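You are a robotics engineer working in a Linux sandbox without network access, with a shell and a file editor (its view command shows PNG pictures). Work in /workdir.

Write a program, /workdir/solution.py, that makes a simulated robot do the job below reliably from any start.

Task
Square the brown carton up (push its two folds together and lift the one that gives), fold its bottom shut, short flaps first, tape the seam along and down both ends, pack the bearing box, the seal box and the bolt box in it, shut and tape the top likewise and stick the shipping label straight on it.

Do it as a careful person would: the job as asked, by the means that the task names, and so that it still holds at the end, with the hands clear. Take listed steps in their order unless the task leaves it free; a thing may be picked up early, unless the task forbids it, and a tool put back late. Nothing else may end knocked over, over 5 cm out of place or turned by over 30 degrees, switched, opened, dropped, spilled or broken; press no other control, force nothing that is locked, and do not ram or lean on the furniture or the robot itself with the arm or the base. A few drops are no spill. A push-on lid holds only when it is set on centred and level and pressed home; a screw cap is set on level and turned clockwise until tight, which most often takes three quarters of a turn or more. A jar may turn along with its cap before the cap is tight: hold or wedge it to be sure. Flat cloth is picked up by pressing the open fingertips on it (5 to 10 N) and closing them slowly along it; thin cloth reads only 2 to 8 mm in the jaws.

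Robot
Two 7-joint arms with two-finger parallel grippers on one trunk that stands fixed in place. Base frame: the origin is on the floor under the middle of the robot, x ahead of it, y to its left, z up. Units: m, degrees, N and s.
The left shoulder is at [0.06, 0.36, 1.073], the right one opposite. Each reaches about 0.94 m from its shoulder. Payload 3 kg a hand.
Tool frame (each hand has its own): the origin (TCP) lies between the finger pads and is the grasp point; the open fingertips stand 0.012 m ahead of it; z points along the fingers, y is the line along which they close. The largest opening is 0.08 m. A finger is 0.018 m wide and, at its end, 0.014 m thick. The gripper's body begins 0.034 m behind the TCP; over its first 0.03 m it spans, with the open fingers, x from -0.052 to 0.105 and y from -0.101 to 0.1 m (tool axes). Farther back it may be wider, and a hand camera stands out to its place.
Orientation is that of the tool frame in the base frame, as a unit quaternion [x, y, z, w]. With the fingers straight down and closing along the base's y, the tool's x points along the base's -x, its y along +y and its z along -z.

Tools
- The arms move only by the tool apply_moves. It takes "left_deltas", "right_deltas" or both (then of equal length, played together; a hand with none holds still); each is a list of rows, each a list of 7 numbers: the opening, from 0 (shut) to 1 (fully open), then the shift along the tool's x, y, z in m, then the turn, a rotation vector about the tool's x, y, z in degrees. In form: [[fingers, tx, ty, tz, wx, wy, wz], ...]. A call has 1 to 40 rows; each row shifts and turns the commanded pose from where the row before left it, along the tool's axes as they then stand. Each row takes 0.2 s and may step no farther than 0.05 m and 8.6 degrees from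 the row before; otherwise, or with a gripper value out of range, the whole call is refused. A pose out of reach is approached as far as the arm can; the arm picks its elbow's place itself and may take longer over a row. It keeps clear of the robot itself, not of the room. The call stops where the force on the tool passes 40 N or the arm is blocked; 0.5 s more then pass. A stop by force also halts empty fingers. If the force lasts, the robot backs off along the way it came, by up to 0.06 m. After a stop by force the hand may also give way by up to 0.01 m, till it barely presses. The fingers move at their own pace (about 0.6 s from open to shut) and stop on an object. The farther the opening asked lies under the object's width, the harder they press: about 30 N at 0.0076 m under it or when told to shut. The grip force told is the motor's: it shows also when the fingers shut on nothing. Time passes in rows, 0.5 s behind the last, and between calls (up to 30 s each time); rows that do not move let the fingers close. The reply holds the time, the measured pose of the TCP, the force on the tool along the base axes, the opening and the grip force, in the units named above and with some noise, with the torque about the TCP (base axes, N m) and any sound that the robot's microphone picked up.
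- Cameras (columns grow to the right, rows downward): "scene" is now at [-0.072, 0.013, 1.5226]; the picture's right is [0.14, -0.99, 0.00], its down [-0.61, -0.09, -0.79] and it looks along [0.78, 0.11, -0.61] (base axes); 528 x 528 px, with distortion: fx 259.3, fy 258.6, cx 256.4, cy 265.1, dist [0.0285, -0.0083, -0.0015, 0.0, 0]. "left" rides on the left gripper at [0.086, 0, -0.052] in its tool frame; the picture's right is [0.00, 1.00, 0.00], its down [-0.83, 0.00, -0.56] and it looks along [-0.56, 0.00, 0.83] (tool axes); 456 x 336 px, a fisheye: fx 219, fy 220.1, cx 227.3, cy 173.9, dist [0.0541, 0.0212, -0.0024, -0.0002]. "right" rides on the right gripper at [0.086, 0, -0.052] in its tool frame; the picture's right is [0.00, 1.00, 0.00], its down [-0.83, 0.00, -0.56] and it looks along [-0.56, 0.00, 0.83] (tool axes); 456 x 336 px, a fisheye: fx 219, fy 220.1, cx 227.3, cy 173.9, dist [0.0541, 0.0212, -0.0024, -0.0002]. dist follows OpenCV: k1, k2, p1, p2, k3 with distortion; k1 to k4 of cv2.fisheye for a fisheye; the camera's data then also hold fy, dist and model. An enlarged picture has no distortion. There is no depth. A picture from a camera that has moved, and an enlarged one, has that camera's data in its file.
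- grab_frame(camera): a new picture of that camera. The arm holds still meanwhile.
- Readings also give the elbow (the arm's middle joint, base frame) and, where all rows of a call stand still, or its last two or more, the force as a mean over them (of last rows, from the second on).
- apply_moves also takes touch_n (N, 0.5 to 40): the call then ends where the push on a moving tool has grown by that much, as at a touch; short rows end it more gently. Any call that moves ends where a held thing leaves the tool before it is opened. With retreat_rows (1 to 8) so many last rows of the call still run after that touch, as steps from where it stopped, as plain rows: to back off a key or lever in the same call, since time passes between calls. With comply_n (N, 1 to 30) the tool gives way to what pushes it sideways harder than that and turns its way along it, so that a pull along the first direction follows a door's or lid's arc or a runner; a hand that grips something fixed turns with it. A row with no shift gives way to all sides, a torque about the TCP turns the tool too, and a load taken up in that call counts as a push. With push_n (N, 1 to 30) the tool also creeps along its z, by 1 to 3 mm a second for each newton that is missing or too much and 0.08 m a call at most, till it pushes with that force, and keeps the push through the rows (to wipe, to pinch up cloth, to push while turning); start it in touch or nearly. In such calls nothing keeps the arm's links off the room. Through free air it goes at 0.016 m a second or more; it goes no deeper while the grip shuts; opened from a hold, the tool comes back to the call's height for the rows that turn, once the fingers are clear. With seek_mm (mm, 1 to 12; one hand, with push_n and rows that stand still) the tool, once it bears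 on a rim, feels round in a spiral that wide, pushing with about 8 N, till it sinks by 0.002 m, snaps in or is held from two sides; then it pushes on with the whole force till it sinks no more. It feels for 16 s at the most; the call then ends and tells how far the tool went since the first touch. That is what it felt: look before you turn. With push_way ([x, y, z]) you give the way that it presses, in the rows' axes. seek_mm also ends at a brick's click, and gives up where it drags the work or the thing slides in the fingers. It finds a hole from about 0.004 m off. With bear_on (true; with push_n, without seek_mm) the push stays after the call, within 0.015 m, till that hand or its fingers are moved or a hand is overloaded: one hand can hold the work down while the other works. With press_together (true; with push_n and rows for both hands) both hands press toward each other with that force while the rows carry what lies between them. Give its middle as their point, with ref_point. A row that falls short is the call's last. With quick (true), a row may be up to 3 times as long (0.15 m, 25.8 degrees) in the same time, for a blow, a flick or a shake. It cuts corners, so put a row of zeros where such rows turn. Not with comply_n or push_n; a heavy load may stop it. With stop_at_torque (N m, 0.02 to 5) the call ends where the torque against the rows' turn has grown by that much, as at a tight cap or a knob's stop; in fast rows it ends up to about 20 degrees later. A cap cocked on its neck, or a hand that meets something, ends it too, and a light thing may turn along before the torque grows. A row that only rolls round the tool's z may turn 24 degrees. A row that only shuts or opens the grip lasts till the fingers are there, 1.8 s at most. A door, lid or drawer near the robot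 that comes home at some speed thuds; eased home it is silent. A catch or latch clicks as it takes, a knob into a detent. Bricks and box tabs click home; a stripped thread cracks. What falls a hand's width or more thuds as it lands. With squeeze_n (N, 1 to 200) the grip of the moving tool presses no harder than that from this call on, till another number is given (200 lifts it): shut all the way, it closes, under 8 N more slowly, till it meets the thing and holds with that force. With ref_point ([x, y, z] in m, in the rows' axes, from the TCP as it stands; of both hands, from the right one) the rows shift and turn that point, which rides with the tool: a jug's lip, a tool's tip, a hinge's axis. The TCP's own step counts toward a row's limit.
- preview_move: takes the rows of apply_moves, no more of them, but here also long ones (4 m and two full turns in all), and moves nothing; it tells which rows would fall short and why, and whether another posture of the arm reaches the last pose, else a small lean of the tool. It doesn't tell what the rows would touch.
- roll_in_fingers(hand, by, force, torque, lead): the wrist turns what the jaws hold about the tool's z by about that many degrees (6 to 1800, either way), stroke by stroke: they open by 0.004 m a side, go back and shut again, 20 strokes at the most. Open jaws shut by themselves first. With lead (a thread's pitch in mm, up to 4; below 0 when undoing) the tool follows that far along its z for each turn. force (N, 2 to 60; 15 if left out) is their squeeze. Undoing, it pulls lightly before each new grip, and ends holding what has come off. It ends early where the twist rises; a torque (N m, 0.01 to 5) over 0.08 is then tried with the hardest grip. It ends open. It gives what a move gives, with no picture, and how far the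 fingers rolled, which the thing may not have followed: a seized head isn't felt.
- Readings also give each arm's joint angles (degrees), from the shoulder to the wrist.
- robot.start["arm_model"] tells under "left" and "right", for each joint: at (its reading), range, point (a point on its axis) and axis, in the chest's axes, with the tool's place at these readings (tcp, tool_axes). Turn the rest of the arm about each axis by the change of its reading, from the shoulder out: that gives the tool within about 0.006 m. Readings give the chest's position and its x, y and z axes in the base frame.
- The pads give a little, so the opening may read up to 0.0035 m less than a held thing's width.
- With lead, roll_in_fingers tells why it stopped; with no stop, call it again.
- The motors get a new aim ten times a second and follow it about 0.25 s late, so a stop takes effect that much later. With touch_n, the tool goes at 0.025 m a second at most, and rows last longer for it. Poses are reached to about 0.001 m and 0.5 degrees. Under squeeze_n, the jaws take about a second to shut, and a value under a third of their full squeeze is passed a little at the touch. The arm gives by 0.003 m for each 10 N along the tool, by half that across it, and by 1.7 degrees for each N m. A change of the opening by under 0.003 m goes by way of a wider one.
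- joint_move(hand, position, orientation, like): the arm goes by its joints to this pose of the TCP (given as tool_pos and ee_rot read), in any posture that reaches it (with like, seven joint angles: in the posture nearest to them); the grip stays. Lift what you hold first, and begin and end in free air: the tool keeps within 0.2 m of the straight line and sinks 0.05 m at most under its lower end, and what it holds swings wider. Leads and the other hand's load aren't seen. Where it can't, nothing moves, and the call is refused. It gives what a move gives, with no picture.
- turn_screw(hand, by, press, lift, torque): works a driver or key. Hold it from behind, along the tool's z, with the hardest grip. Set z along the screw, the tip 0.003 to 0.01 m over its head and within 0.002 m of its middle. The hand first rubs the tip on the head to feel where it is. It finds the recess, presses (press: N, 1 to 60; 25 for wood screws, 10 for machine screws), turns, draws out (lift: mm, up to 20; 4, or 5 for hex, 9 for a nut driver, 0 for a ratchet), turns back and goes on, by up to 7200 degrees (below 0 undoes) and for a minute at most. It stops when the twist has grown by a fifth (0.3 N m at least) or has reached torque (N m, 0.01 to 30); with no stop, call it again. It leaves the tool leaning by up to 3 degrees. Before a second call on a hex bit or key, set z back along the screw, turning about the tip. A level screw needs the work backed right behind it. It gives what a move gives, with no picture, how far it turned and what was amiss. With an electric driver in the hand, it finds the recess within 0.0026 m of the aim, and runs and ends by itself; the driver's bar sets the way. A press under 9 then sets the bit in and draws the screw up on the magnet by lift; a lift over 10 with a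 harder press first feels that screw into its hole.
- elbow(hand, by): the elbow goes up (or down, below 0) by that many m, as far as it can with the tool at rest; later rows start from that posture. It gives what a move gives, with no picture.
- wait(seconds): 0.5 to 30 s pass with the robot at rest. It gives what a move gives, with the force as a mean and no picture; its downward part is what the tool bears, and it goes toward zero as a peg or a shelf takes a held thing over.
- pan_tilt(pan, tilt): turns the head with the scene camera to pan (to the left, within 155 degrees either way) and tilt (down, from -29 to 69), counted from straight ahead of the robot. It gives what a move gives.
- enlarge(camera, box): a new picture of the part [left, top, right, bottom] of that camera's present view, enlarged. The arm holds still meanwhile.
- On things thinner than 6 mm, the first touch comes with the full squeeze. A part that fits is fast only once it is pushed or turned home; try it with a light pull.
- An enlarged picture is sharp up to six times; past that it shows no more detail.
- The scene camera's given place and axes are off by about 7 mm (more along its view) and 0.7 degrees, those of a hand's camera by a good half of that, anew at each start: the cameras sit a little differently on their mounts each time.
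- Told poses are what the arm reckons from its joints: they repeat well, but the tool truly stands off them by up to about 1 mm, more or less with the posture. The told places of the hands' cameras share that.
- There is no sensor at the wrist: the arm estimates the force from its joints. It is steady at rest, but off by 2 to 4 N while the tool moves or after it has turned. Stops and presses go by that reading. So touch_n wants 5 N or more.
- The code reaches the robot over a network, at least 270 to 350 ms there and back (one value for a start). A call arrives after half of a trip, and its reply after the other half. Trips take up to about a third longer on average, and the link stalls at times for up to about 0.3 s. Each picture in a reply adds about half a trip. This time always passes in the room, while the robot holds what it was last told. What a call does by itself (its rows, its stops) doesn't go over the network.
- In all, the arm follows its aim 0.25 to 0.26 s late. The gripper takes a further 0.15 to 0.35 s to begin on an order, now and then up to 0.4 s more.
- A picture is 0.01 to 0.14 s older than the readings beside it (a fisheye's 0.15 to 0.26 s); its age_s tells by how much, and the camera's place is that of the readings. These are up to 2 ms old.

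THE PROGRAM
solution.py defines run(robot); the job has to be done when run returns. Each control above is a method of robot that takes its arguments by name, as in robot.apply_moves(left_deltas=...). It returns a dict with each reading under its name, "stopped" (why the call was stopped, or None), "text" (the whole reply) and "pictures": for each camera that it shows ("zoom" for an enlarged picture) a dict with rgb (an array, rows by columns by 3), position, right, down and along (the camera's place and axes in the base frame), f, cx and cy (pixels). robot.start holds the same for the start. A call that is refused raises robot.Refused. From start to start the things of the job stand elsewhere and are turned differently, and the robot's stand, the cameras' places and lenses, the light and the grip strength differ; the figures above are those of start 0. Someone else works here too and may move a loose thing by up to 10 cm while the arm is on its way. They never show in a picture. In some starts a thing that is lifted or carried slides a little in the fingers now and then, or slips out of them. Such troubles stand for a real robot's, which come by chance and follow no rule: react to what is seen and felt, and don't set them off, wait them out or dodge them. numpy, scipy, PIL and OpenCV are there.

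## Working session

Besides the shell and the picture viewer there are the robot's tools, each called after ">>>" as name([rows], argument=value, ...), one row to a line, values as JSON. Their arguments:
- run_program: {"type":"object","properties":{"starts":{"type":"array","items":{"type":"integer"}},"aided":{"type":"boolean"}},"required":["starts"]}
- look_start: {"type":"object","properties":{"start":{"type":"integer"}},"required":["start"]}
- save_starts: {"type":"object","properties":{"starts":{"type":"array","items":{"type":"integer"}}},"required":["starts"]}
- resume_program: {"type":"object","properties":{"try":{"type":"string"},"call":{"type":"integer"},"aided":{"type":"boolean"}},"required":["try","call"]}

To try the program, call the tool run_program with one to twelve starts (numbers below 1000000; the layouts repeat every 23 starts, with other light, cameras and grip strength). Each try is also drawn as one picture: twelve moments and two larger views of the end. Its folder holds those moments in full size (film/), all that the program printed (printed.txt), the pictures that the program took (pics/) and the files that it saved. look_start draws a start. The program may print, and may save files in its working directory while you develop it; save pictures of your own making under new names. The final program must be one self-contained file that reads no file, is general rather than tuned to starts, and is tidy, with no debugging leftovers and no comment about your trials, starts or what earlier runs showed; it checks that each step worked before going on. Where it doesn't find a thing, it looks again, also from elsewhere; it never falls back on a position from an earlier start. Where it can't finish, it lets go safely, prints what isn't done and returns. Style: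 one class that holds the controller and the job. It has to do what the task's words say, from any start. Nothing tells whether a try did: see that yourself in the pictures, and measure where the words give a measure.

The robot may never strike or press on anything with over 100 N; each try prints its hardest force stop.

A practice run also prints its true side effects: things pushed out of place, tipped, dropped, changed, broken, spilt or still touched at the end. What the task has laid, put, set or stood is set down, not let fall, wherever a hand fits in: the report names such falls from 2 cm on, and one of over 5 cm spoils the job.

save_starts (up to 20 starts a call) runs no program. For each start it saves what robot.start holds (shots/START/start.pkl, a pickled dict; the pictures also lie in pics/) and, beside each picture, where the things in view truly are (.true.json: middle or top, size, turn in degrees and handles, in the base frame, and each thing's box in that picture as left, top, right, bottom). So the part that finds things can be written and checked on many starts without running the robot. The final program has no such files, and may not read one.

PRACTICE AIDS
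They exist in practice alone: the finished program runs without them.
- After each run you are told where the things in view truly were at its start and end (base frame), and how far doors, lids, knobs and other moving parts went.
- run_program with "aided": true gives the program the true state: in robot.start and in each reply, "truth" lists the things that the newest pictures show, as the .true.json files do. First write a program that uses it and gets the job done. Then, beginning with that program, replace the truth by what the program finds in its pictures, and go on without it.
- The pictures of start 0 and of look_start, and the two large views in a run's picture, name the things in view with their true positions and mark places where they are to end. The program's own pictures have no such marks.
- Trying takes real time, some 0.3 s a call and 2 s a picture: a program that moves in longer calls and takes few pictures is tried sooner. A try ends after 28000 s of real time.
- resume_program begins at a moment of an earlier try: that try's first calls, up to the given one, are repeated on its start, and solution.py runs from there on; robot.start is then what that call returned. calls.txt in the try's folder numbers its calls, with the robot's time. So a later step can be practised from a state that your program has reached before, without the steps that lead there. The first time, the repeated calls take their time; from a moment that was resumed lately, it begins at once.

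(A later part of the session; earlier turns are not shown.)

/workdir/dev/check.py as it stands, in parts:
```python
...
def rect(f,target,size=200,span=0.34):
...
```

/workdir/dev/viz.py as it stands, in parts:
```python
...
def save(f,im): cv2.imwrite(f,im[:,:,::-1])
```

View /tmp/m1.png

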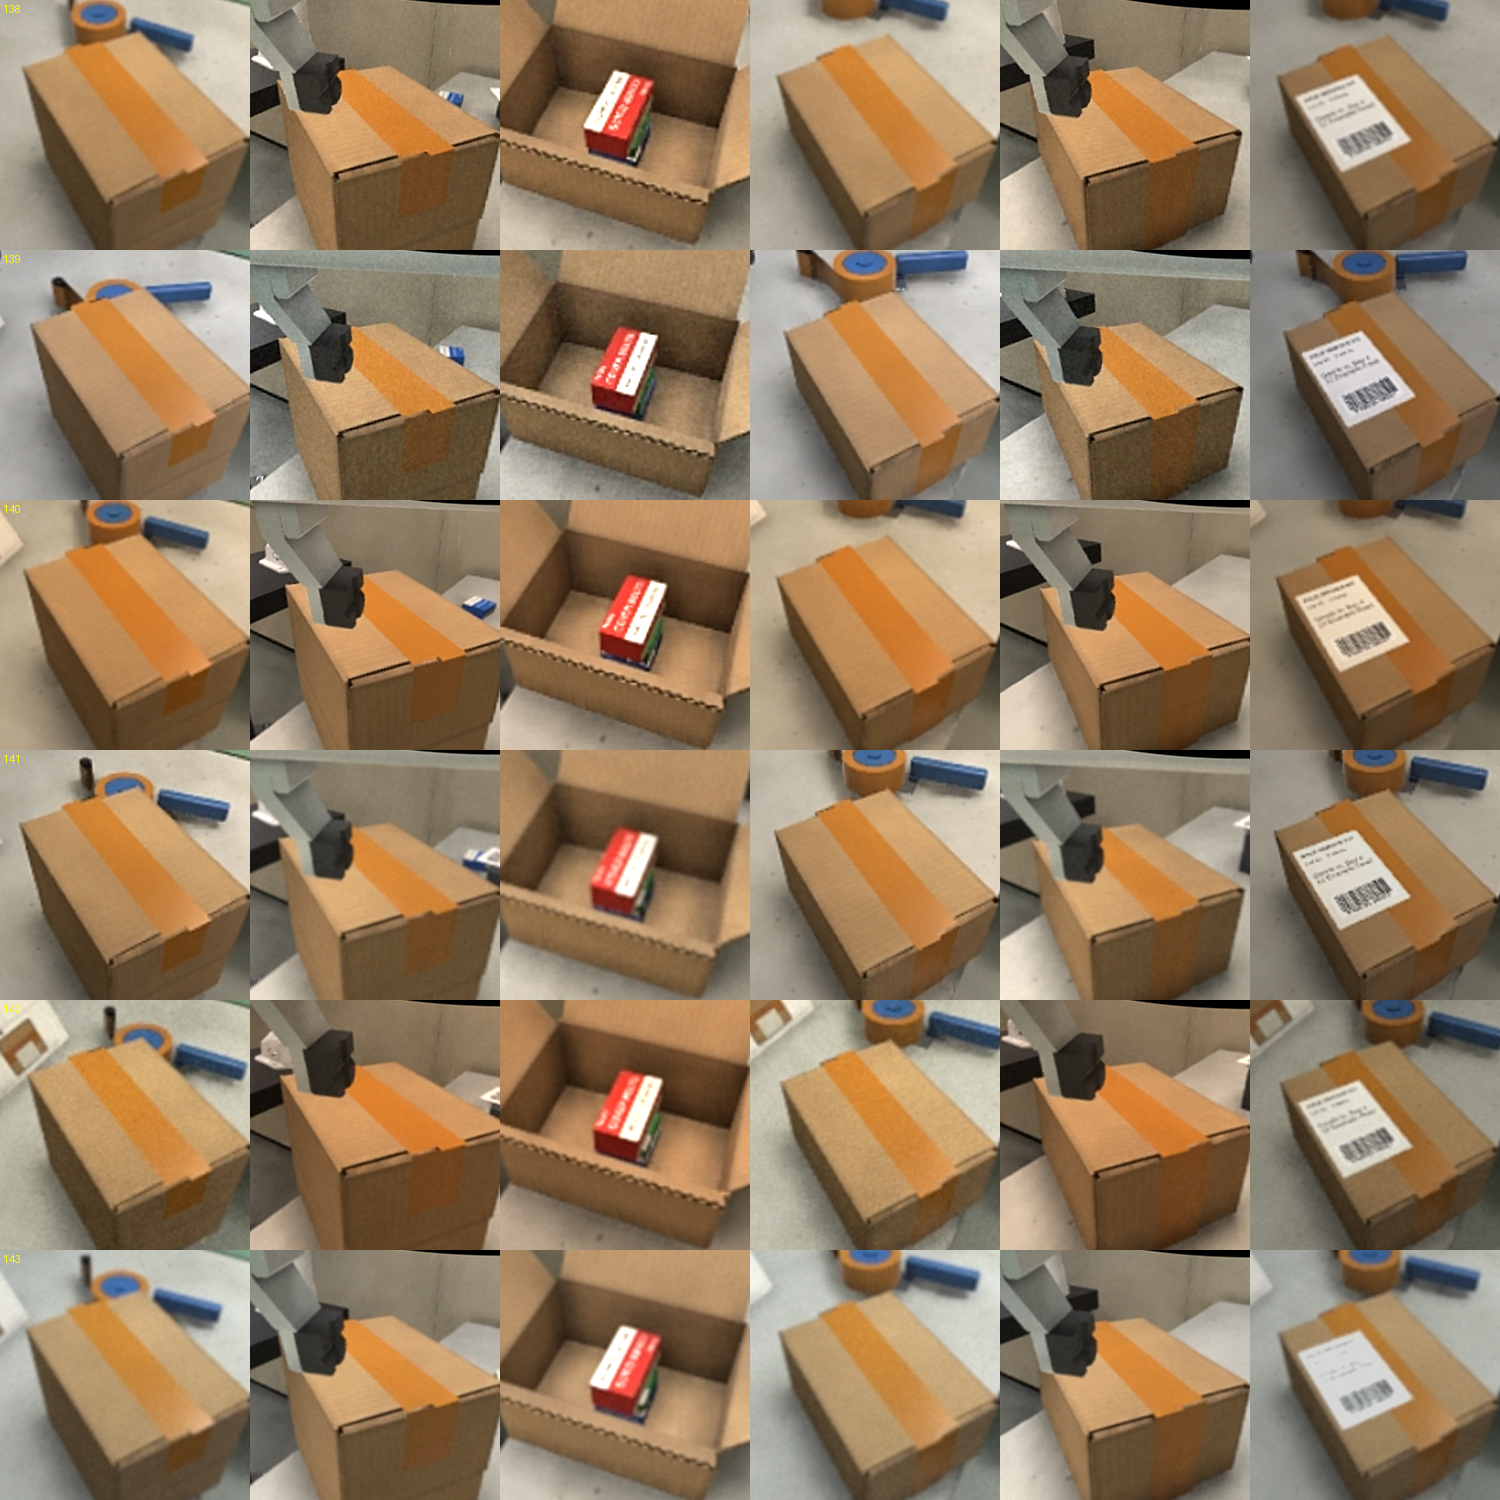

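View /tmp/m2.png

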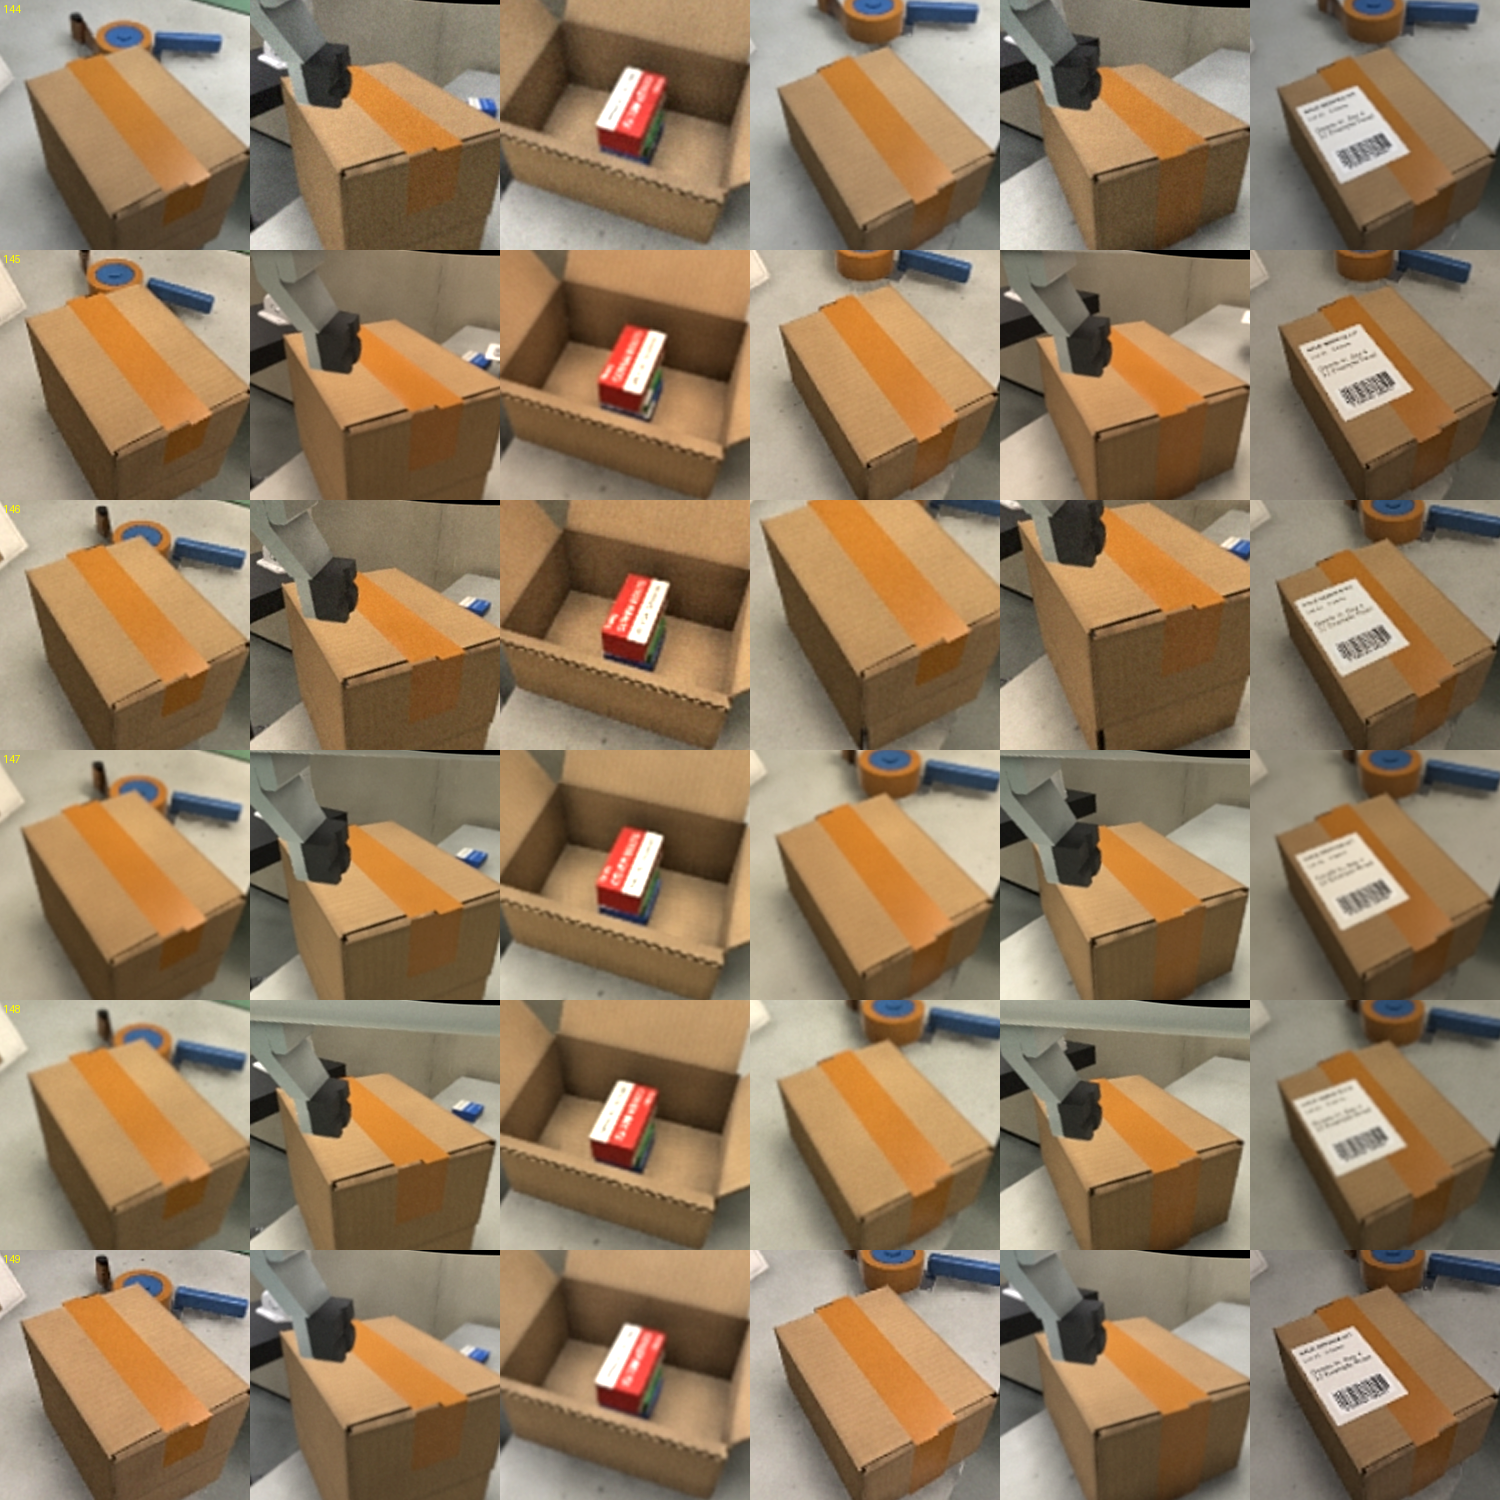

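```bash
cd /workdir && cat runs/083_start146/printed.txt | head -20; ls runs/083_start146/pics/*.png | tail -22 | xargs -n1 basename | tr '\n' ' '; echo; ls runs/083_start147/pics/*.png | tail -22 | xargs -n1 basename | tr '\n' ' '; echo; cat runs/083_start139/printed.txt; grep -n -i "force\b\|stop" runs/083_start139/calls.txt | head -20
```

```text
Setback in taking the tape gun: stopped in row 32 (right hand): the held thing left the tool; the commanded pose is now the measured one
The carton is packed, taped and labelled.
568_right.png 570_right.png 572_right.png 574_right.png 576_right.png 578_right.png 593_right.png 600_right.png 602_right.png 604_right.png 606_right.png 618_right.png 638_left.png 639_right.png 642_right.png 645_left.png 646_right.png 649_left.png 652_left.png 660_right.png 683_left.png 684_right.png 
542_right.png 544_right.png 546_right.png 548_right.png 550_right.png 552_right.png 565_right.png 572_right.png 574_right.png 576_right.png 578_right.png 588_right.png 606_left.png 607_right.png 609_right.png 613_left.png 614_right.png 617_left.png 620_left.png 628_right.png 651_left.png 652_right.png 
Setback in squaring the carton up: stopped in row 25 (right hand): the force on the tool passed its limit at 40 N (the readings are from after the stop); the commanded pose is now the measured one
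The carton is packed, taped and labelled.
```

```bash
cd /workdir && cat > /tmp/c146.py <<'E'
import sys; sys.argv=['x','083','146']
exec(open('dev/check.py').read().split('ds=[')[0])
d='runs/083_start146/pics/'
up=(.66,-.06,.82)
Image.fromarray(np.hstack([rect(d+f,up,330,.30) for f in ['638_left.png','642_right.png','683_left.png','684_right.png']])).save('/tmp/m3.png')
E
python3 /tmp/c146.py; sed -n 1,60p runs/083_start139/calls.txt | cut -c1-150
```

```text
1 1.4 s pan_tilt
2 2.6 s apply_moves
3 6.7 s joint_move
4 8.1 s apply_moves
5 10.3 s joint_move
6 10.6 s grab_frame
7 11.0 s grab_frame
8 11.5 s grab_frame
9 12.1 s enlarge
10 15.5 s apply_moves
11 15.8 s grab_frame
12 16.3 s grab_frame
13 18.7 s apply_moves
14 19.0 s grab_frame
15 19.5 s grab_frame
16 22.0 s apply_moves
17 22.3 s grab_frame
18 22.8 s grab_frame
19 26.3 s apply_moves
20 28.8 s joint_move
21 30.0 s joint_move
22 30.3 s grab_frame
23 30.8 s grab_frame
24 33.4 s joint_move
25 35.0 s joint_move
26 36.4 s apply_moves
27 36.7 s enlarge
28 39.6 s apply_moves
29 41.4 s apply_moves
30 44.4 s apply_moves
31 45.6 s apply_moves
32 48.0 s apply_moves
33 49.9 s joint_move
34 51.5 s joint_move
35 53.0 s apply_moves
36 53.2 s grab_frame
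37 53.8 s grab_frame
38 56.6 s joint_move
39 58.3 s joint_move
40 59.7 s apply_moves
41 60.0 s enlarge
42 63.0 s apply_moves
43 66.0 s apply_moves
44 71.7 s apply_moves
45 72.9 s apply_moves
46 74.5 s apply_moves
47 75.9 s apply_moves
48 77.5 s apply_moves
49 79.5 s apply_moves
50 81.2 s joint_move
51 83.0 s joint_move
52 84.4 s apply_moves
53 84.7 s grab_frame
54 85.2 s grab_frame
55 88.0 s joint_move
56 90.5 s joint_move
57 92.8 s apply_moves
58 93.1 s enlarge
59 96.8 s apply_moves
60 99.8 s apply_moves
```

View /tmp/m3.png

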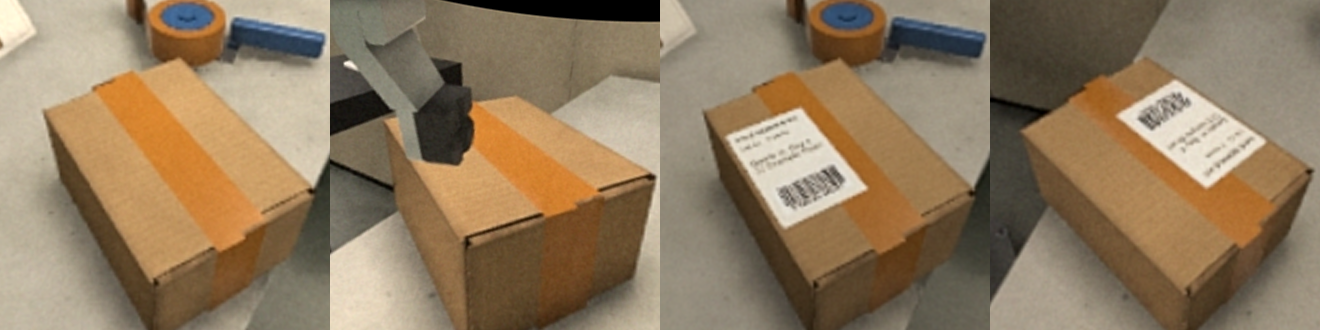

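```bash
cd /workdir && wc -l src/*.py && grep -n "def " src/*.py | grep -i -E "squar|flat|lift|rais|fold" ; ls runs/083_start139/pics/*.png | head -30 | xargs -n1 basename | tr '\n' ' '; ls runs/083_start139
```

```text
   268 src/a_head.py
    68 src/b_arm.py
   371 src/c_vision.py
   179 src/d_ctrl.py
   216 src/e_see.py
   225 src/f_carton.py
   234 src/g_tape.py
   140 src/h_pack.py
    80 src/i_label.py
    37 src/j_job.py
     4 src/k_run.py
   133 src/z_dev.py
  1955 total
src/a_head.py:137:def lifted(pose, height):
src/a_head.py:171:def flap_axes(outward, fold, up=Z):
src/a_head.py:176:def on_flap_edge(hinge, outward, fold, lean, press):
src/a_head.py:182:def on_flap_face(hinge, outward, fold, radius, axes, gap=0.0):
src/a_head.py:195:def fold_pinch(middle, bearing, angle, press=None):
src/c_vision.py:29:def standing_shape(rim, x, y, bearing, shear, *folds):
src/c_vision.py:36:def lying_gun(x, y, bearing, side="flat"):
src/c_vision.py:42:def gun_shape(point, axes, side="flat"):
src/e_see.py:169:    def is_square(self):
src/e_see.py:184:    def has_folds(self, flaps, least, most):
src/f_carton.py:8:    def square_up(self):
src/f_carton.py:17:    def slide_flat_carton(self):
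src/f_carton.py:106:        def holding(share, lift):
src/f_carton.py:132:    def fold_short_flaps(self):
src/f_carton.py:134:        def pushing(fold, gap=0.0):
src/f_carton.py:155:    def fold_long_flaps(self):
src/f_carton.py:160:        def pushing(hand, fold, gap=0.0):
src/f_carton.py:201:        def inside(fold, lift=0.0):
src/f_carton.py:214:    def raise_long_flaps(self):
000_left.png 000_right.png 000_scene.png 007_scene.png 008_left.png 009_right.png 010_zoom.png 012_left.png 014_right.png 016_left.png 017_right.png 020_left.png 021_right.png 026_left.png 027_right.png 032_zoom.png 043_left.png 045_right.png 050_zoom.png 066_left.png 067_right.png 072_zoom.png 088_left.png 089_right.png 093_zoom.png 101_left.png 102_right.png 107_zoom.png 119_left.png 120_right.png calls.txt
film
film.png
pics
printed.txt
solution.py
```

```bash
cd /workdir && sed -n 1,100p src/f_carton.py && python3 - <<'E'
from PIL import Image
d='runs/083_start139/pics/'
fs=['026_left','027_right','032_zoom','043_left','045_right','050_zoom','066_left','067_right','072_zoom','088_left','089_right','093_zoom']
W,H=380,280
m=Image.new('RGB',(W*3,H*4))
for i,f in enumerate(fs):
    m.paste(Image.open(d+f+'.png').convert('RGB').resize((W,H)),((i%3)*W,(i//3)*H))
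m.save('/tmp/m4.png')
E
```

```text
    # ------------------------------------------------------------------------ setting the carton up

    def carton_axes(self):
        """The middle of the carton's upper opening, and the directions across and along its seam."""
        return at_height(self.centre, self.rim), heading(self.bearing), heading(self.bearing + 90)

    def square_up(self):
        """Make the next move toward a square carton."""
        if self.shear > 45:
            self.true_corners()
        elif np.linalg.norm(self.centre - WORK_SPOT) < 0.01 and abs(self.bearing) < 3:
            self.open_carton()
        else:
            self.slide_flat_carton()

    def slide_flat_carton(self):
        """Slide the flat carton to the work spot under the fingertips, clear of the other things."""
        def pressing(share, height):
            centre, bearing = self.centre + (WORK_SPOT - self.centre) * share, self.bearing * (1 - share)
            return [fingertips(at_height(centre + side * 0.085, TABLE + height), leaning(side))
                    for side in (heading(bearing + 90), heading(bearing - 90))]

        self.begin("flat", *pressing(0, 0))
        self.move_both(pressing(0, 0.025), jaws=0.6)
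        self.move_both(pressing(0, 0.005), step=0.005)
        self.move_both(*[pressing(share, 0.005) for share in np.linspace(0, 1, 6)], step=0.008)
        self.move_both(pressing(1, 0.02), step=0.01)

    def open_carton(self):
        """Push the two folds together, lift the one that gives, and bend the corners past square."""
        def pinch(angle, press=None):
            middle = self.centre - heading(self.bearing + 90) * np.interp(angle, [30, 120], [0, 0.026])
            return fold_pinch(middle, self.bearing, angle, press)

        self.begin("flat", *pinch(2, -0.008))
        self.move_both([shifted(pose, Z * 0.02) for pose in pinch(2, -0.008)], jaws=0.6)
        self.move_both(pinch(2, -0.008), pinch(2), step=0.004)
        self.move_both(*[pinch(angle) for angle in (*range(3, 12), *range(12, 133, 3))])
        self.call("wait", seconds=CREASE_TIME)
        self.move_both(*[pinch(angle) for angle in range(129, 86, -3)])
        side = heading(self.bearing + 90)
        self.move_both([shifted(pose, side * away + Z * 0.03) for pose, away in zip(pinch(87), (0.03, -0.03))],
                       step=0.02)
        self.shear = 80.0

    def true_corners(self):
        """Draw the top of the lying carton sideways until its corners are right angles."""
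        def on_top(shear, press):
            side = heading(self.bearing + 90)
            aside = WIDTH * (cos(self.shear) / 2 - cos(shear)) - 0.05
            return fingertips(self.centre + side * aside + Z * (TABLE + 2 * BOARD + WIDTH * sin(shear) - press),
                              leaning(-side))

        self.begin("flat", right=on_top(self.shear, 0))
        self.move(right=on_top(self.shear, -0.015), jaws=0.6)
        self.move(right=[on_top(shear, 0.004) for shear in np.linspace(self.shear, 90.5, 7)], step=0.005)
        self.move(right=on_top(90.5, -0.01), step=0.004)
        self.shear = 90.0

    def tip(self, centre, across, half, pitches, clear, goal):
        """Clamp the carton between the hands, lift it to `clear`, tip it and set it down at `goal`."""
        def set_down():
            self.carried = None
            self.move_both(clamp(goal + Z * 0.01, Y, held, end), step=0.02)
            self.move_both(clamp(goal, Y, held, end), step=0.004)
            self.move_both(clamp(goal, Y, half + 0.018, end), step=0.008)

        (start, end), held = pitches, half - 0.005
        self.move_both(clamp(centre, across, held, start), step=0.008)
        if (self.give("left") - self.give("right")) @ across < 0.004:
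            raise RuntimeError("the carton is not between the hands")
        self.carried = ("left", set_down)
        self.move_both(clamp(at_height(centre, clear), across, held, start),
                       *[clamp(at_height(centre + (goal - centre) * k, clear), unit(across + (Y - across) * k), held,
                               start + (end - start) * k) for k in np.linspace(0, 1, 14)], step=0.02)
        set_down()

    def stand_bottom_up(self):
        """Tip the lying carton onto its top flaps."""
        self.persist("squaring the carton up", self.is_square, self.square_up)
        centre, across = at_height(self.centre, TABLE + BOARD + WIDTH / 2), heading(self.bearing + 90)
        half = LENGTH / 2 + BOARD
        self.begin("tip", *clamp(centre, across, half + 0.02, 35))
        self.move_both(clamp(centre, across, half + 0.02, 35), jaws=1.0)
        self.tip(centre, across, half, (35, -55), 0.90, at_height(WORK_SPOT, RIM_BOTTOM_UP - HEIGHT / 2))
        self.lying = False

    def turn_upright(self):
        """Turn the carton over onto its taped bottom, by two quarter turns about its cross axis."""
        self.find_carton()
        self.slide_between_hands(90, WORK_SPOT)
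        half, spot, pitch = WIDTH / 2 + BOARD, at_height(WORK_SPOT, RIM_BOTTOM_UP - HEIGHT / 2), SLIDING_PITCH
        for clear, height in ((0.925, TABLE + BOARD + LENGTH / 2), (0.875, RIM_UPRIGHT - HEIGHT / 2 + 0.001)):
            self.move_both(*[clamp(spot, Y, half + 0.018, angle) for angle in np.linspace(pitch, -56, 12)])
            self.tip(spot, Y, half, (-56, 34), clear, at_height(spot, height))
            spot, pitch = at_height(spot, height), 34
        self.rim, self.folds = RIM_UPRIGHT, np.zeros(4)

    def turn_to(self, bearing, spot=WORK_SPOT, slack=1):
```

View /tmp/m4.png

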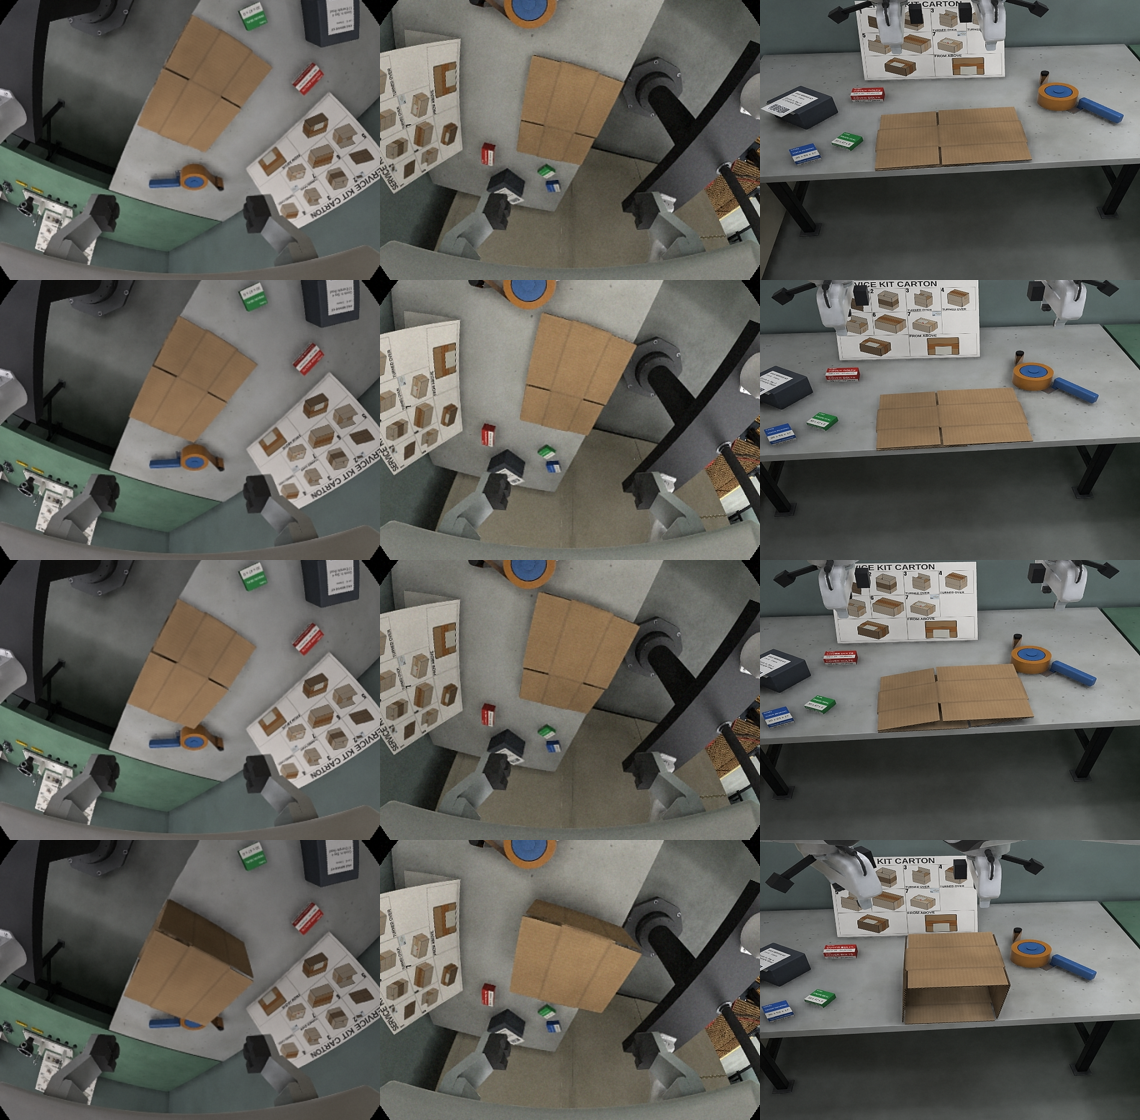

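```bash
cd /workdir && cmp solution.py runs/083_start139/solution.py && echo same; grep -n -i -E "truth|open\(|imwrite|\.save|pickle|json|debug|trial|earlier|TODO|sleep|import " solution.py; grep -n "^class \|^def run" solution.py; grep -n "print(" solution.py; python3 -m pyflakes solution.py 2>&1 | head; sed -n 1,30p solution.py
```

```text
same
7:import contextlib
8:import heapq
9:import itertools
10:import math
11:from functools import lru_cache, partial
13:import cv2
14:import numpy as np
15:from scipy.ndimage import binary_fill_holes
16:from scipy.spatial.transform import Rotation
649:            trials = [fit([*values[:flap], fold, *values[flap + 1:]], reaches=(0.012, 0.004), spacing=0.016)
651:            better = fit(max(trials, key=lambda trial: trial[1])[0], reaches=(0.006, 0.004, 0.003))
710:class CartonJob:
1821:def run(robot):
468:    def without_print(layer):
485:            "tape gun": hues[0], "label": without_print(white),
486:            **{name: without_print(np.maximum(hue, 0.7 * white)) for name, hue in zip(BOXES, hues)}}
883:                print(f"Setback in {name}: {setback}")
1414:        print("The tape gun has slid in the fingers; allowing for it.")
1816:                print("Not done:", "; ".join(name for name, _, _ in steps[index:]))
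1818:        print("The carton is packed, taped and labelled.")
python3.13: No module named pyflakes
"""Set up, tape, pack, shut and label a carton with a two-armed robot.

Lengths are in metres and angles in degrees, in the robot's base frame.  A pose is a pair of
a position and a matrix whose columns are the tool's axes.  The carton's `bearing` is the
direction across its seam: 0 when the seam runs from left to right, 90 when it runs ahead.
"""
import contextlib
import heapq
import itertools
import math
from functools import lru_cache, partial

import cv2
import numpy as np
from scipy.ndimage import binary_fill_holes
from scipy.spatial.transform import Rotation

X, Y, Z = np.eye(3)
HANDS = ("left", "right")
CAMERAS = (*HANDS, "scene")
ATTEMPTS = 8

# The bench: its height, how far left the arms and how near a box may go, and where the carton is worked on.
TABLE = 0.74
BENCH_DEPTH, BENCH_SPAN = (0.5, 1.02), (-0.6, 0.6)
LEFT_LIMIT, NEAREST_PLACE = 0.50, 0.59
FULL_STRETCH = 0.712
WORK_SPOT = np.array([0.66, -0.06, 0.0])
PACKING_SPOT = np.array([0.648, -0.052, 0.0])
GUN_SPOT = np.array([0.72, -0.36, 0.0])
```

>>> run_program(starts=[150,151,152,153,154,155,156,157,158,159,160,161])

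```text
start 150: the program ran to its end; ended at 1282 s after 596 calls; force stops 0; side effects: none; picture: runs/084_start150/film.png
truly, at the start (base frame, m): bearing box middle [0.65, 0.34, 0.752], turned -93.0 degrees; brown carton inside top [0.685, 0.06, 0.818], turned -90.0 degrees; seal box middle [0.66, 0.24, 0.75], turned -86.0 degrees; bolt box middle [0.91, 0.175, 0.757], turned -93.0 degrees; shipping label middle [0.815, 0.335, 0.815], turned -90.0 degrees; brown carton back bottom flap middle [0.641, -0.09, 0.751], turned to 0.0 degrees (shut 90.0, open 0.0); brown carton back wall middle [0.73, -0.09, 0.751], turned to 178.0 degrees (shut 90.0, open 0.0); brown carton front bottom flap middle [0.641, 0.06, 0.742], turned to 0.0 degrees (shut 90.0, open 0.0); brown carton back top flap middle [0.819, -0.09, 0.751], turned to 0.0 degrees (shut 90.0, open 0.0); brown carton left bottom flap middle [0.645, 0.09, 0.748], turned to 0.0 degrees (shut 90.0, open 0.0); brown carton left wall middle [0.73, 0.09, 0.748], turned to 2.0 degrees (shut 90.0, open 0.0); blue tape gun middle [0.754, -0.356, 0.769], turned 10.0 degrees; brown carton front top flap middle [0.819, 0.06, 0.742], turned to 0.0 degrees (shut 90.0, open 0.0); brown carton left top flap middle [0.815, 0.09, 0.748], turned to 0.0 degrees (shut 90.0, open 0.0)
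truly, at the end (base frame, m): brown carton middle [0.624, -0.13, 0.793], turned 150.0 degrees; shipping label middle [0.676, -0.031, 0.845], turned -120.0 degrees; brown carton left top flap middle [0.719, -0.097, 0.839], turned to 89.7 degrees (shut 90.0, open 0.0); brown carton right top flap middle [0.601, -0.026, 0.839], turned to 89.7 degrees (shut 90.0, open 0.0); brown carton front top flap middle [0.643, -0.097, 0.843], turned to 90.0 degrees (shut 90.0, open 0.0); brown carton back top flap middle [0.676, -0.027, 0.843], turned to 90.0 degrees (shut 90.0, open 0.0); brown carton right wall middle [0.567, -0.008, 0.792], turned to 87.5 degrees (shut 90.0, open 0.0); brown carton left wall middle [0.752, -0.115, 0.792], turned to 87.5 degrees (shut 90.0, open 0.0); brown carton back wall middle [0.695, 0.007, 0.792], turned to 92.5 degrees (shut 90.0, open 0.0); blue tape gun middle [0.754, -0.356, 0.769], turned 11.0 degrees
truly, parts that move: brown carton back bottom flap turns from 90 (shut) to 0 (open) degrees: 0 at the start, 0 to 90.3 on the way, 89.9 at the end; brown carton back wall turns from 90 (shut) to 0 (open) degrees: 178 at the start, 45 to 178 on the way, 92.5 at the end; brown carton front bottom flap turns from 90 (shut) to 0 (open) degrees: 0 at the start, 0 to 90.4 on the way, 89.9 at the end; brown carton back top flap turns from 90 (shut) to 0 (open) degrees: 0 at the start, -78.5 to 90.3 on the way, 90 at the end; brown carton left bottom flap turns from 90 (shut) to 0 (open) degrees: 0 at the start, 0 to 109.6 on the way, 89.7 at the end; brown carton left wall turns from 90 (shut) to 0 (open) degrees: 2 at the start, 2 to 135 on the way, 87.5 at the end; brown carton front top flap turns from 90 (shut) to 0 (open) degrees: 0 at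 the start, -78.1 to 90.4 on the way, 90 at the end; brown carton left top flap turns from 90 (shut) to 0 (open) degrees: 0 at the start, -74.1 to 106.2 on the way, 89.7 at the end
Setback in packing the bearing box: the bearing box has moved
The carton is packed, taped and labelled.

start 151: the program ran to its end; ended at 1386 s after 641 calls; force stops 0; side effects: none; picture: runs/084_start151/film.png
truly, at the start (base frame, m): bearing box middle [0.65, 0.34, 0.752], turned -93.0 degrees; brown carton inside top [0.685, 0.06, 0.818], turned -90.0 degrees; seal box middle [0.66, 0.24, 0.75], turned -86.0 degrees; bolt box middle [0.91, 0.175, 0.757], turned -93.0 degrees; shipping label middle [0.815, 0.335, 0.815], turned -90.0 degrees; brown carton back bottom flap middle [0.641, -0.09, 0.751], turned to 0.0 degrees (shut 90.0, open 0.0); brown carton back wall middle [0.73, -0.09, 0.751], turned to 178.0 degrees (shut 90.0, open 0.0); brown carton front bottom flap middle [0.641, 0.06, 0.742], turned to 0.0 degrees (shut 90.0, open 0.0); brown carton back top flap middle [0.819, -0.09, 0.751], turned to 0.0 degrees (shut 90.0, open 0.0); brown carton left bottom flap middle [0.645, 0.09, 0.748], turned to 0.0 degrees (shut 90.0, open 0.0); blue tape gun middle [0.754, -0.356, 0.769], turned 10.0 degrees; brown carton left wall middle [0.73, 0.09, 0.748], turned to 2.0 degrees (shut 90.0, open 0.0)
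truly, at the end (base frame, m): brown carton middle [0.623, -0.131, 0.793], turned 150.0 degrees; shipping label middle [0.675, -0.033, 0.845], turned -120.0 degrees; brown carton left top flap middle [0.717, -0.098, 0.839], turned to 89.7 degrees (shut 90.0, open 0.0); brown carton front top flap middle [0.642, -0.097, 0.843], turned to 90.0 degrees (shut 90.0, open 0.0); brown carton right top flap middle [0.599, -0.027, 0.839], turned to 89.7 degrees (shut 90.0, open 0.0); brown carton back top flap middle [0.675, -0.027, 0.843], turned to 90.0 degrees (shut 90.0, open 0.0); brown carton left wall middle [0.751, -0.115, 0.792], turned to 87.5 degrees (shut 90.0, open 0.0); brown carton right wall middle [0.565, -0.009, 0.792], turned to 87.5 degrees (shut 90.0, open 0.0); brown carton back wall middle [0.694, 0.006, 0.792], turned to 92.5 degrees (shut 90.0, open 0.0); blue tape gun middle [0.749, -0.358, 0.769], turned 11.0 degrees
truly, parts that move: brown carton back bottom flap turns from 90 (shut) to 0 (open) degrees: 0 at the start, -0.2 to 90.3 on the way, 89.9 at the end; brown carton back wall turns from 90 (shut) to 0 (open) degrees: 178 at the start, 45 to 178 on the way, 92.5 at the end; brown carton front bottom flap turns from 90 (shut) to 0 (open) degrees: 0 at the start, -0.1 to 90.4 on the way, 89.9 at the end; brown carton back top flap turns from 90 (shut) to 0 (open) degrees: 0 at the start, -76.9 to 90.3 on the way, 90 at the end; brown carton left bottom flap turns from 90 (shut) to 0 (open) degrees: 0 at the start, 0 to 107.7 on the way, 89.7 at the end; brown carton left wall turns from 90 (shut) to 0 (open) degrees: 2 at the start, 2 to 135 on the way, 87.5 at the end; brown carton right bottom flap turns from 90 (shut) to 0 (open) degrees: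 -0 at the start, -0 to 109.2 on the way, 89.7 at the end; brown carton left top flap turns from 90 (shut) to 0 (open) degrees: 0 at the start, -75.5 to 107.2 on the way, 89.7 at the end
Setback in packing the bearing box: the bearing box is not in the hand
Setback in packing the bearing box: the bearing box has moved
The carton is packed, taped and labelled.

start 152: the program ran to its end; ended at 1226 s after 575 calls; force stops 0; side effects: none; picture: runs/084_start152/film.png
truly, at the start (base frame, m): bearing box middle [0.65, 0.34, 0.752], turned -93.0 degrees; brown carton inside top [0.685, 0.06, 0.818], turned -90.0 degrees; seal box middle [0.66, 0.24, 0.75], turned -86.0 degrees; bolt box middle [0.91, 0.175, 0.757], turned -93.0 degrees; shipping label middle [0.815, 0.335, 0.815], turned -90.0 degrees; brown carton back bottom flap middle [0.641, -0.09, 0.751], turned to 0.0 degrees (shut 90.0, open 0.0); brown carton right bottom flap middle [0.645, -0.12, 0.744], turned to -0.0 degrees (shut 90.0, open 0.0); brown carton front bottom flap middle [0.641, 0.06, 0.742], turned to 0.0 degrees (shut 90.0, open 0.0); brown carton left bottom flap middle [0.645, 0.09, 0.748], turned to 0.0 degrees (shut 90.0, open 0.0); brown carton back wall middle [0.73, -0.09, 0.751], turned to 178.0 degrees (shut 90.0, open 0.0); brown carton left wall middle [0.73, 0.09, 0.748], turned to 2.0 degrees (shut 90.0, open 0.0); label feeder middle [0.841, 0.335, 0.777], turned -90.0 degrees; brown carton back top flap middle [0.819, -0.09, 0.751], turned to 0.0 degrees (shut 90.0, open 0.0)
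truly, at the end (base frame, m): brown carton middle [0.624, -0.131, 0.793], turned 150.0 degrees; shipping label middle [0.678, -0.034, 0.845], turned -121.0 degrees; brown carton left top flap middle [0.719, -0.1, 0.839], turned to 89.7 degrees (shut 90.0, open 0.0); brown carton front top flap middle [0.643, -0.098, 0.843], turned to 90.0 degrees (shut 90.0, open 0.0); brown carton right top flap middle [0.602, -0.028, 0.839], turned to 89.7 degrees (shut 90.0, open 0.0); brown carton back top flap middle [0.677, -0.029, 0.843], turned to 90.0 degrees (shut 90.0, open 0.0); brown carton left wall middle [0.753, -0.118, 0.792], turned to 87.6 degrees (shut 90.0, open 0.0); brown carton right wall middle [0.568, -0.009, 0.792], turned to 87.6 degrees (shut 90.0, open 0.0); brown carton back wall middle [0.697, 0.004, 0.792], turned to 92.4 degrees (shut 90.0, open 0.0); blue tape gun middle [0.754, -0.356, 0.769], turned 10.0 degrees
truly, parts that move: brown carton back bottom flap turns from 90 (shut) to 0 (open) degrees: 0 at the start, 0 to 90.3 on the way, 89.9 at the end; brown carton right bottom flap turns from 90 (shut) to 0 (open) degrees: -0 at the start, -0 to 108.3 on the way, 89.7 at the end; brown carton front bottom flap turns from 90 (shut) to 0 (open) degrees: 0 at the start, 0 to 90.4 on the way, 89.9 at the end; brown carton left bottom flap turns from 90 (shut) to 0 (open) degrees: 0 at the start, 0 to 111 on the way, 89.7 at the end; brown carton back wall turns from 90 (shut) to 0 (open) degrees: 178 at the start, 45 to 178 on the way, 92.4 at the end; brown carton left wall turns from 90 (shut) to 0 (open) degrees: 2 at the start, 2 to 135 on the way, 87.6 at the end; brown carton back top flap turns from 90 (shut) to 0 (open) degrees: 0 at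 the start, -78.4 to 90.3 on the way, 90 at the end; brown carton left top flap turns from 90 (shut) to 0 (open) degrees: 0 at the start, -74.1 to 107.8 on the way, 89.7 at the end
The carton is packed, taped and labelled.

start 153: the program ran to its end; ended at 1249 s after 570 calls; force stops 0; side effects: none; picture: runs/084_start153/film.png
truly, at the start (base frame, m): bearing box middle [0.65, 0.34, 0.752], turned -93.0 degrees; brown carton inside top [0.685, 0.06, 0.818], turned -90.0 degrees; seal box middle [0.66, 0.24, 0.75], turned -86.0 degrees; bolt box middle [0.91, 0.175, 0.757], turned -93.0 degrees; shipping label middle [0.815, 0.335, 0.815], turned -90.0 degrees; brown carton back bottom flap middle [0.641, -0.09, 0.751], turned to 0.0 degrees (shut 90.0, open 0.0); brown carton back wall middle [0.73, -0.09, 0.751], turned to 178.0 degrees (shut 90.0, open 0.0); brown carton back top flap middle [0.819, -0.09, 0.751], turned to 0.0 degrees (shut 90.0, open 0.0); blue tape gun middle [0.754, -0.356, 0.769], turned 10.0 degrees; brown carton front bottom flap middle [0.641, 0.06, 0.742], turned to 0.0 degrees (shut 90.0, open 0.0); brown carton left bottom flap middle [0.645, 0.09, 0.748], turned to 0.0 degrees (shut 90.0, open 0.0); brown carton left wall middle [0.73, 0.09, 0.748], turned to 2.0 degrees (shut 90.0, open 0.0); brown carton front top flap middle [0.819, 0.06, 0.742], turned to 0.0 degrees (shut 90.0, open 0.0); brown carton left top flap middle [0.815, 0.09, 0.748], turned to 0.0 degrees (shut 90.0, open 0.0); label feeder middle [0.841, 0.335, 0.777], turned -90.0 degrees
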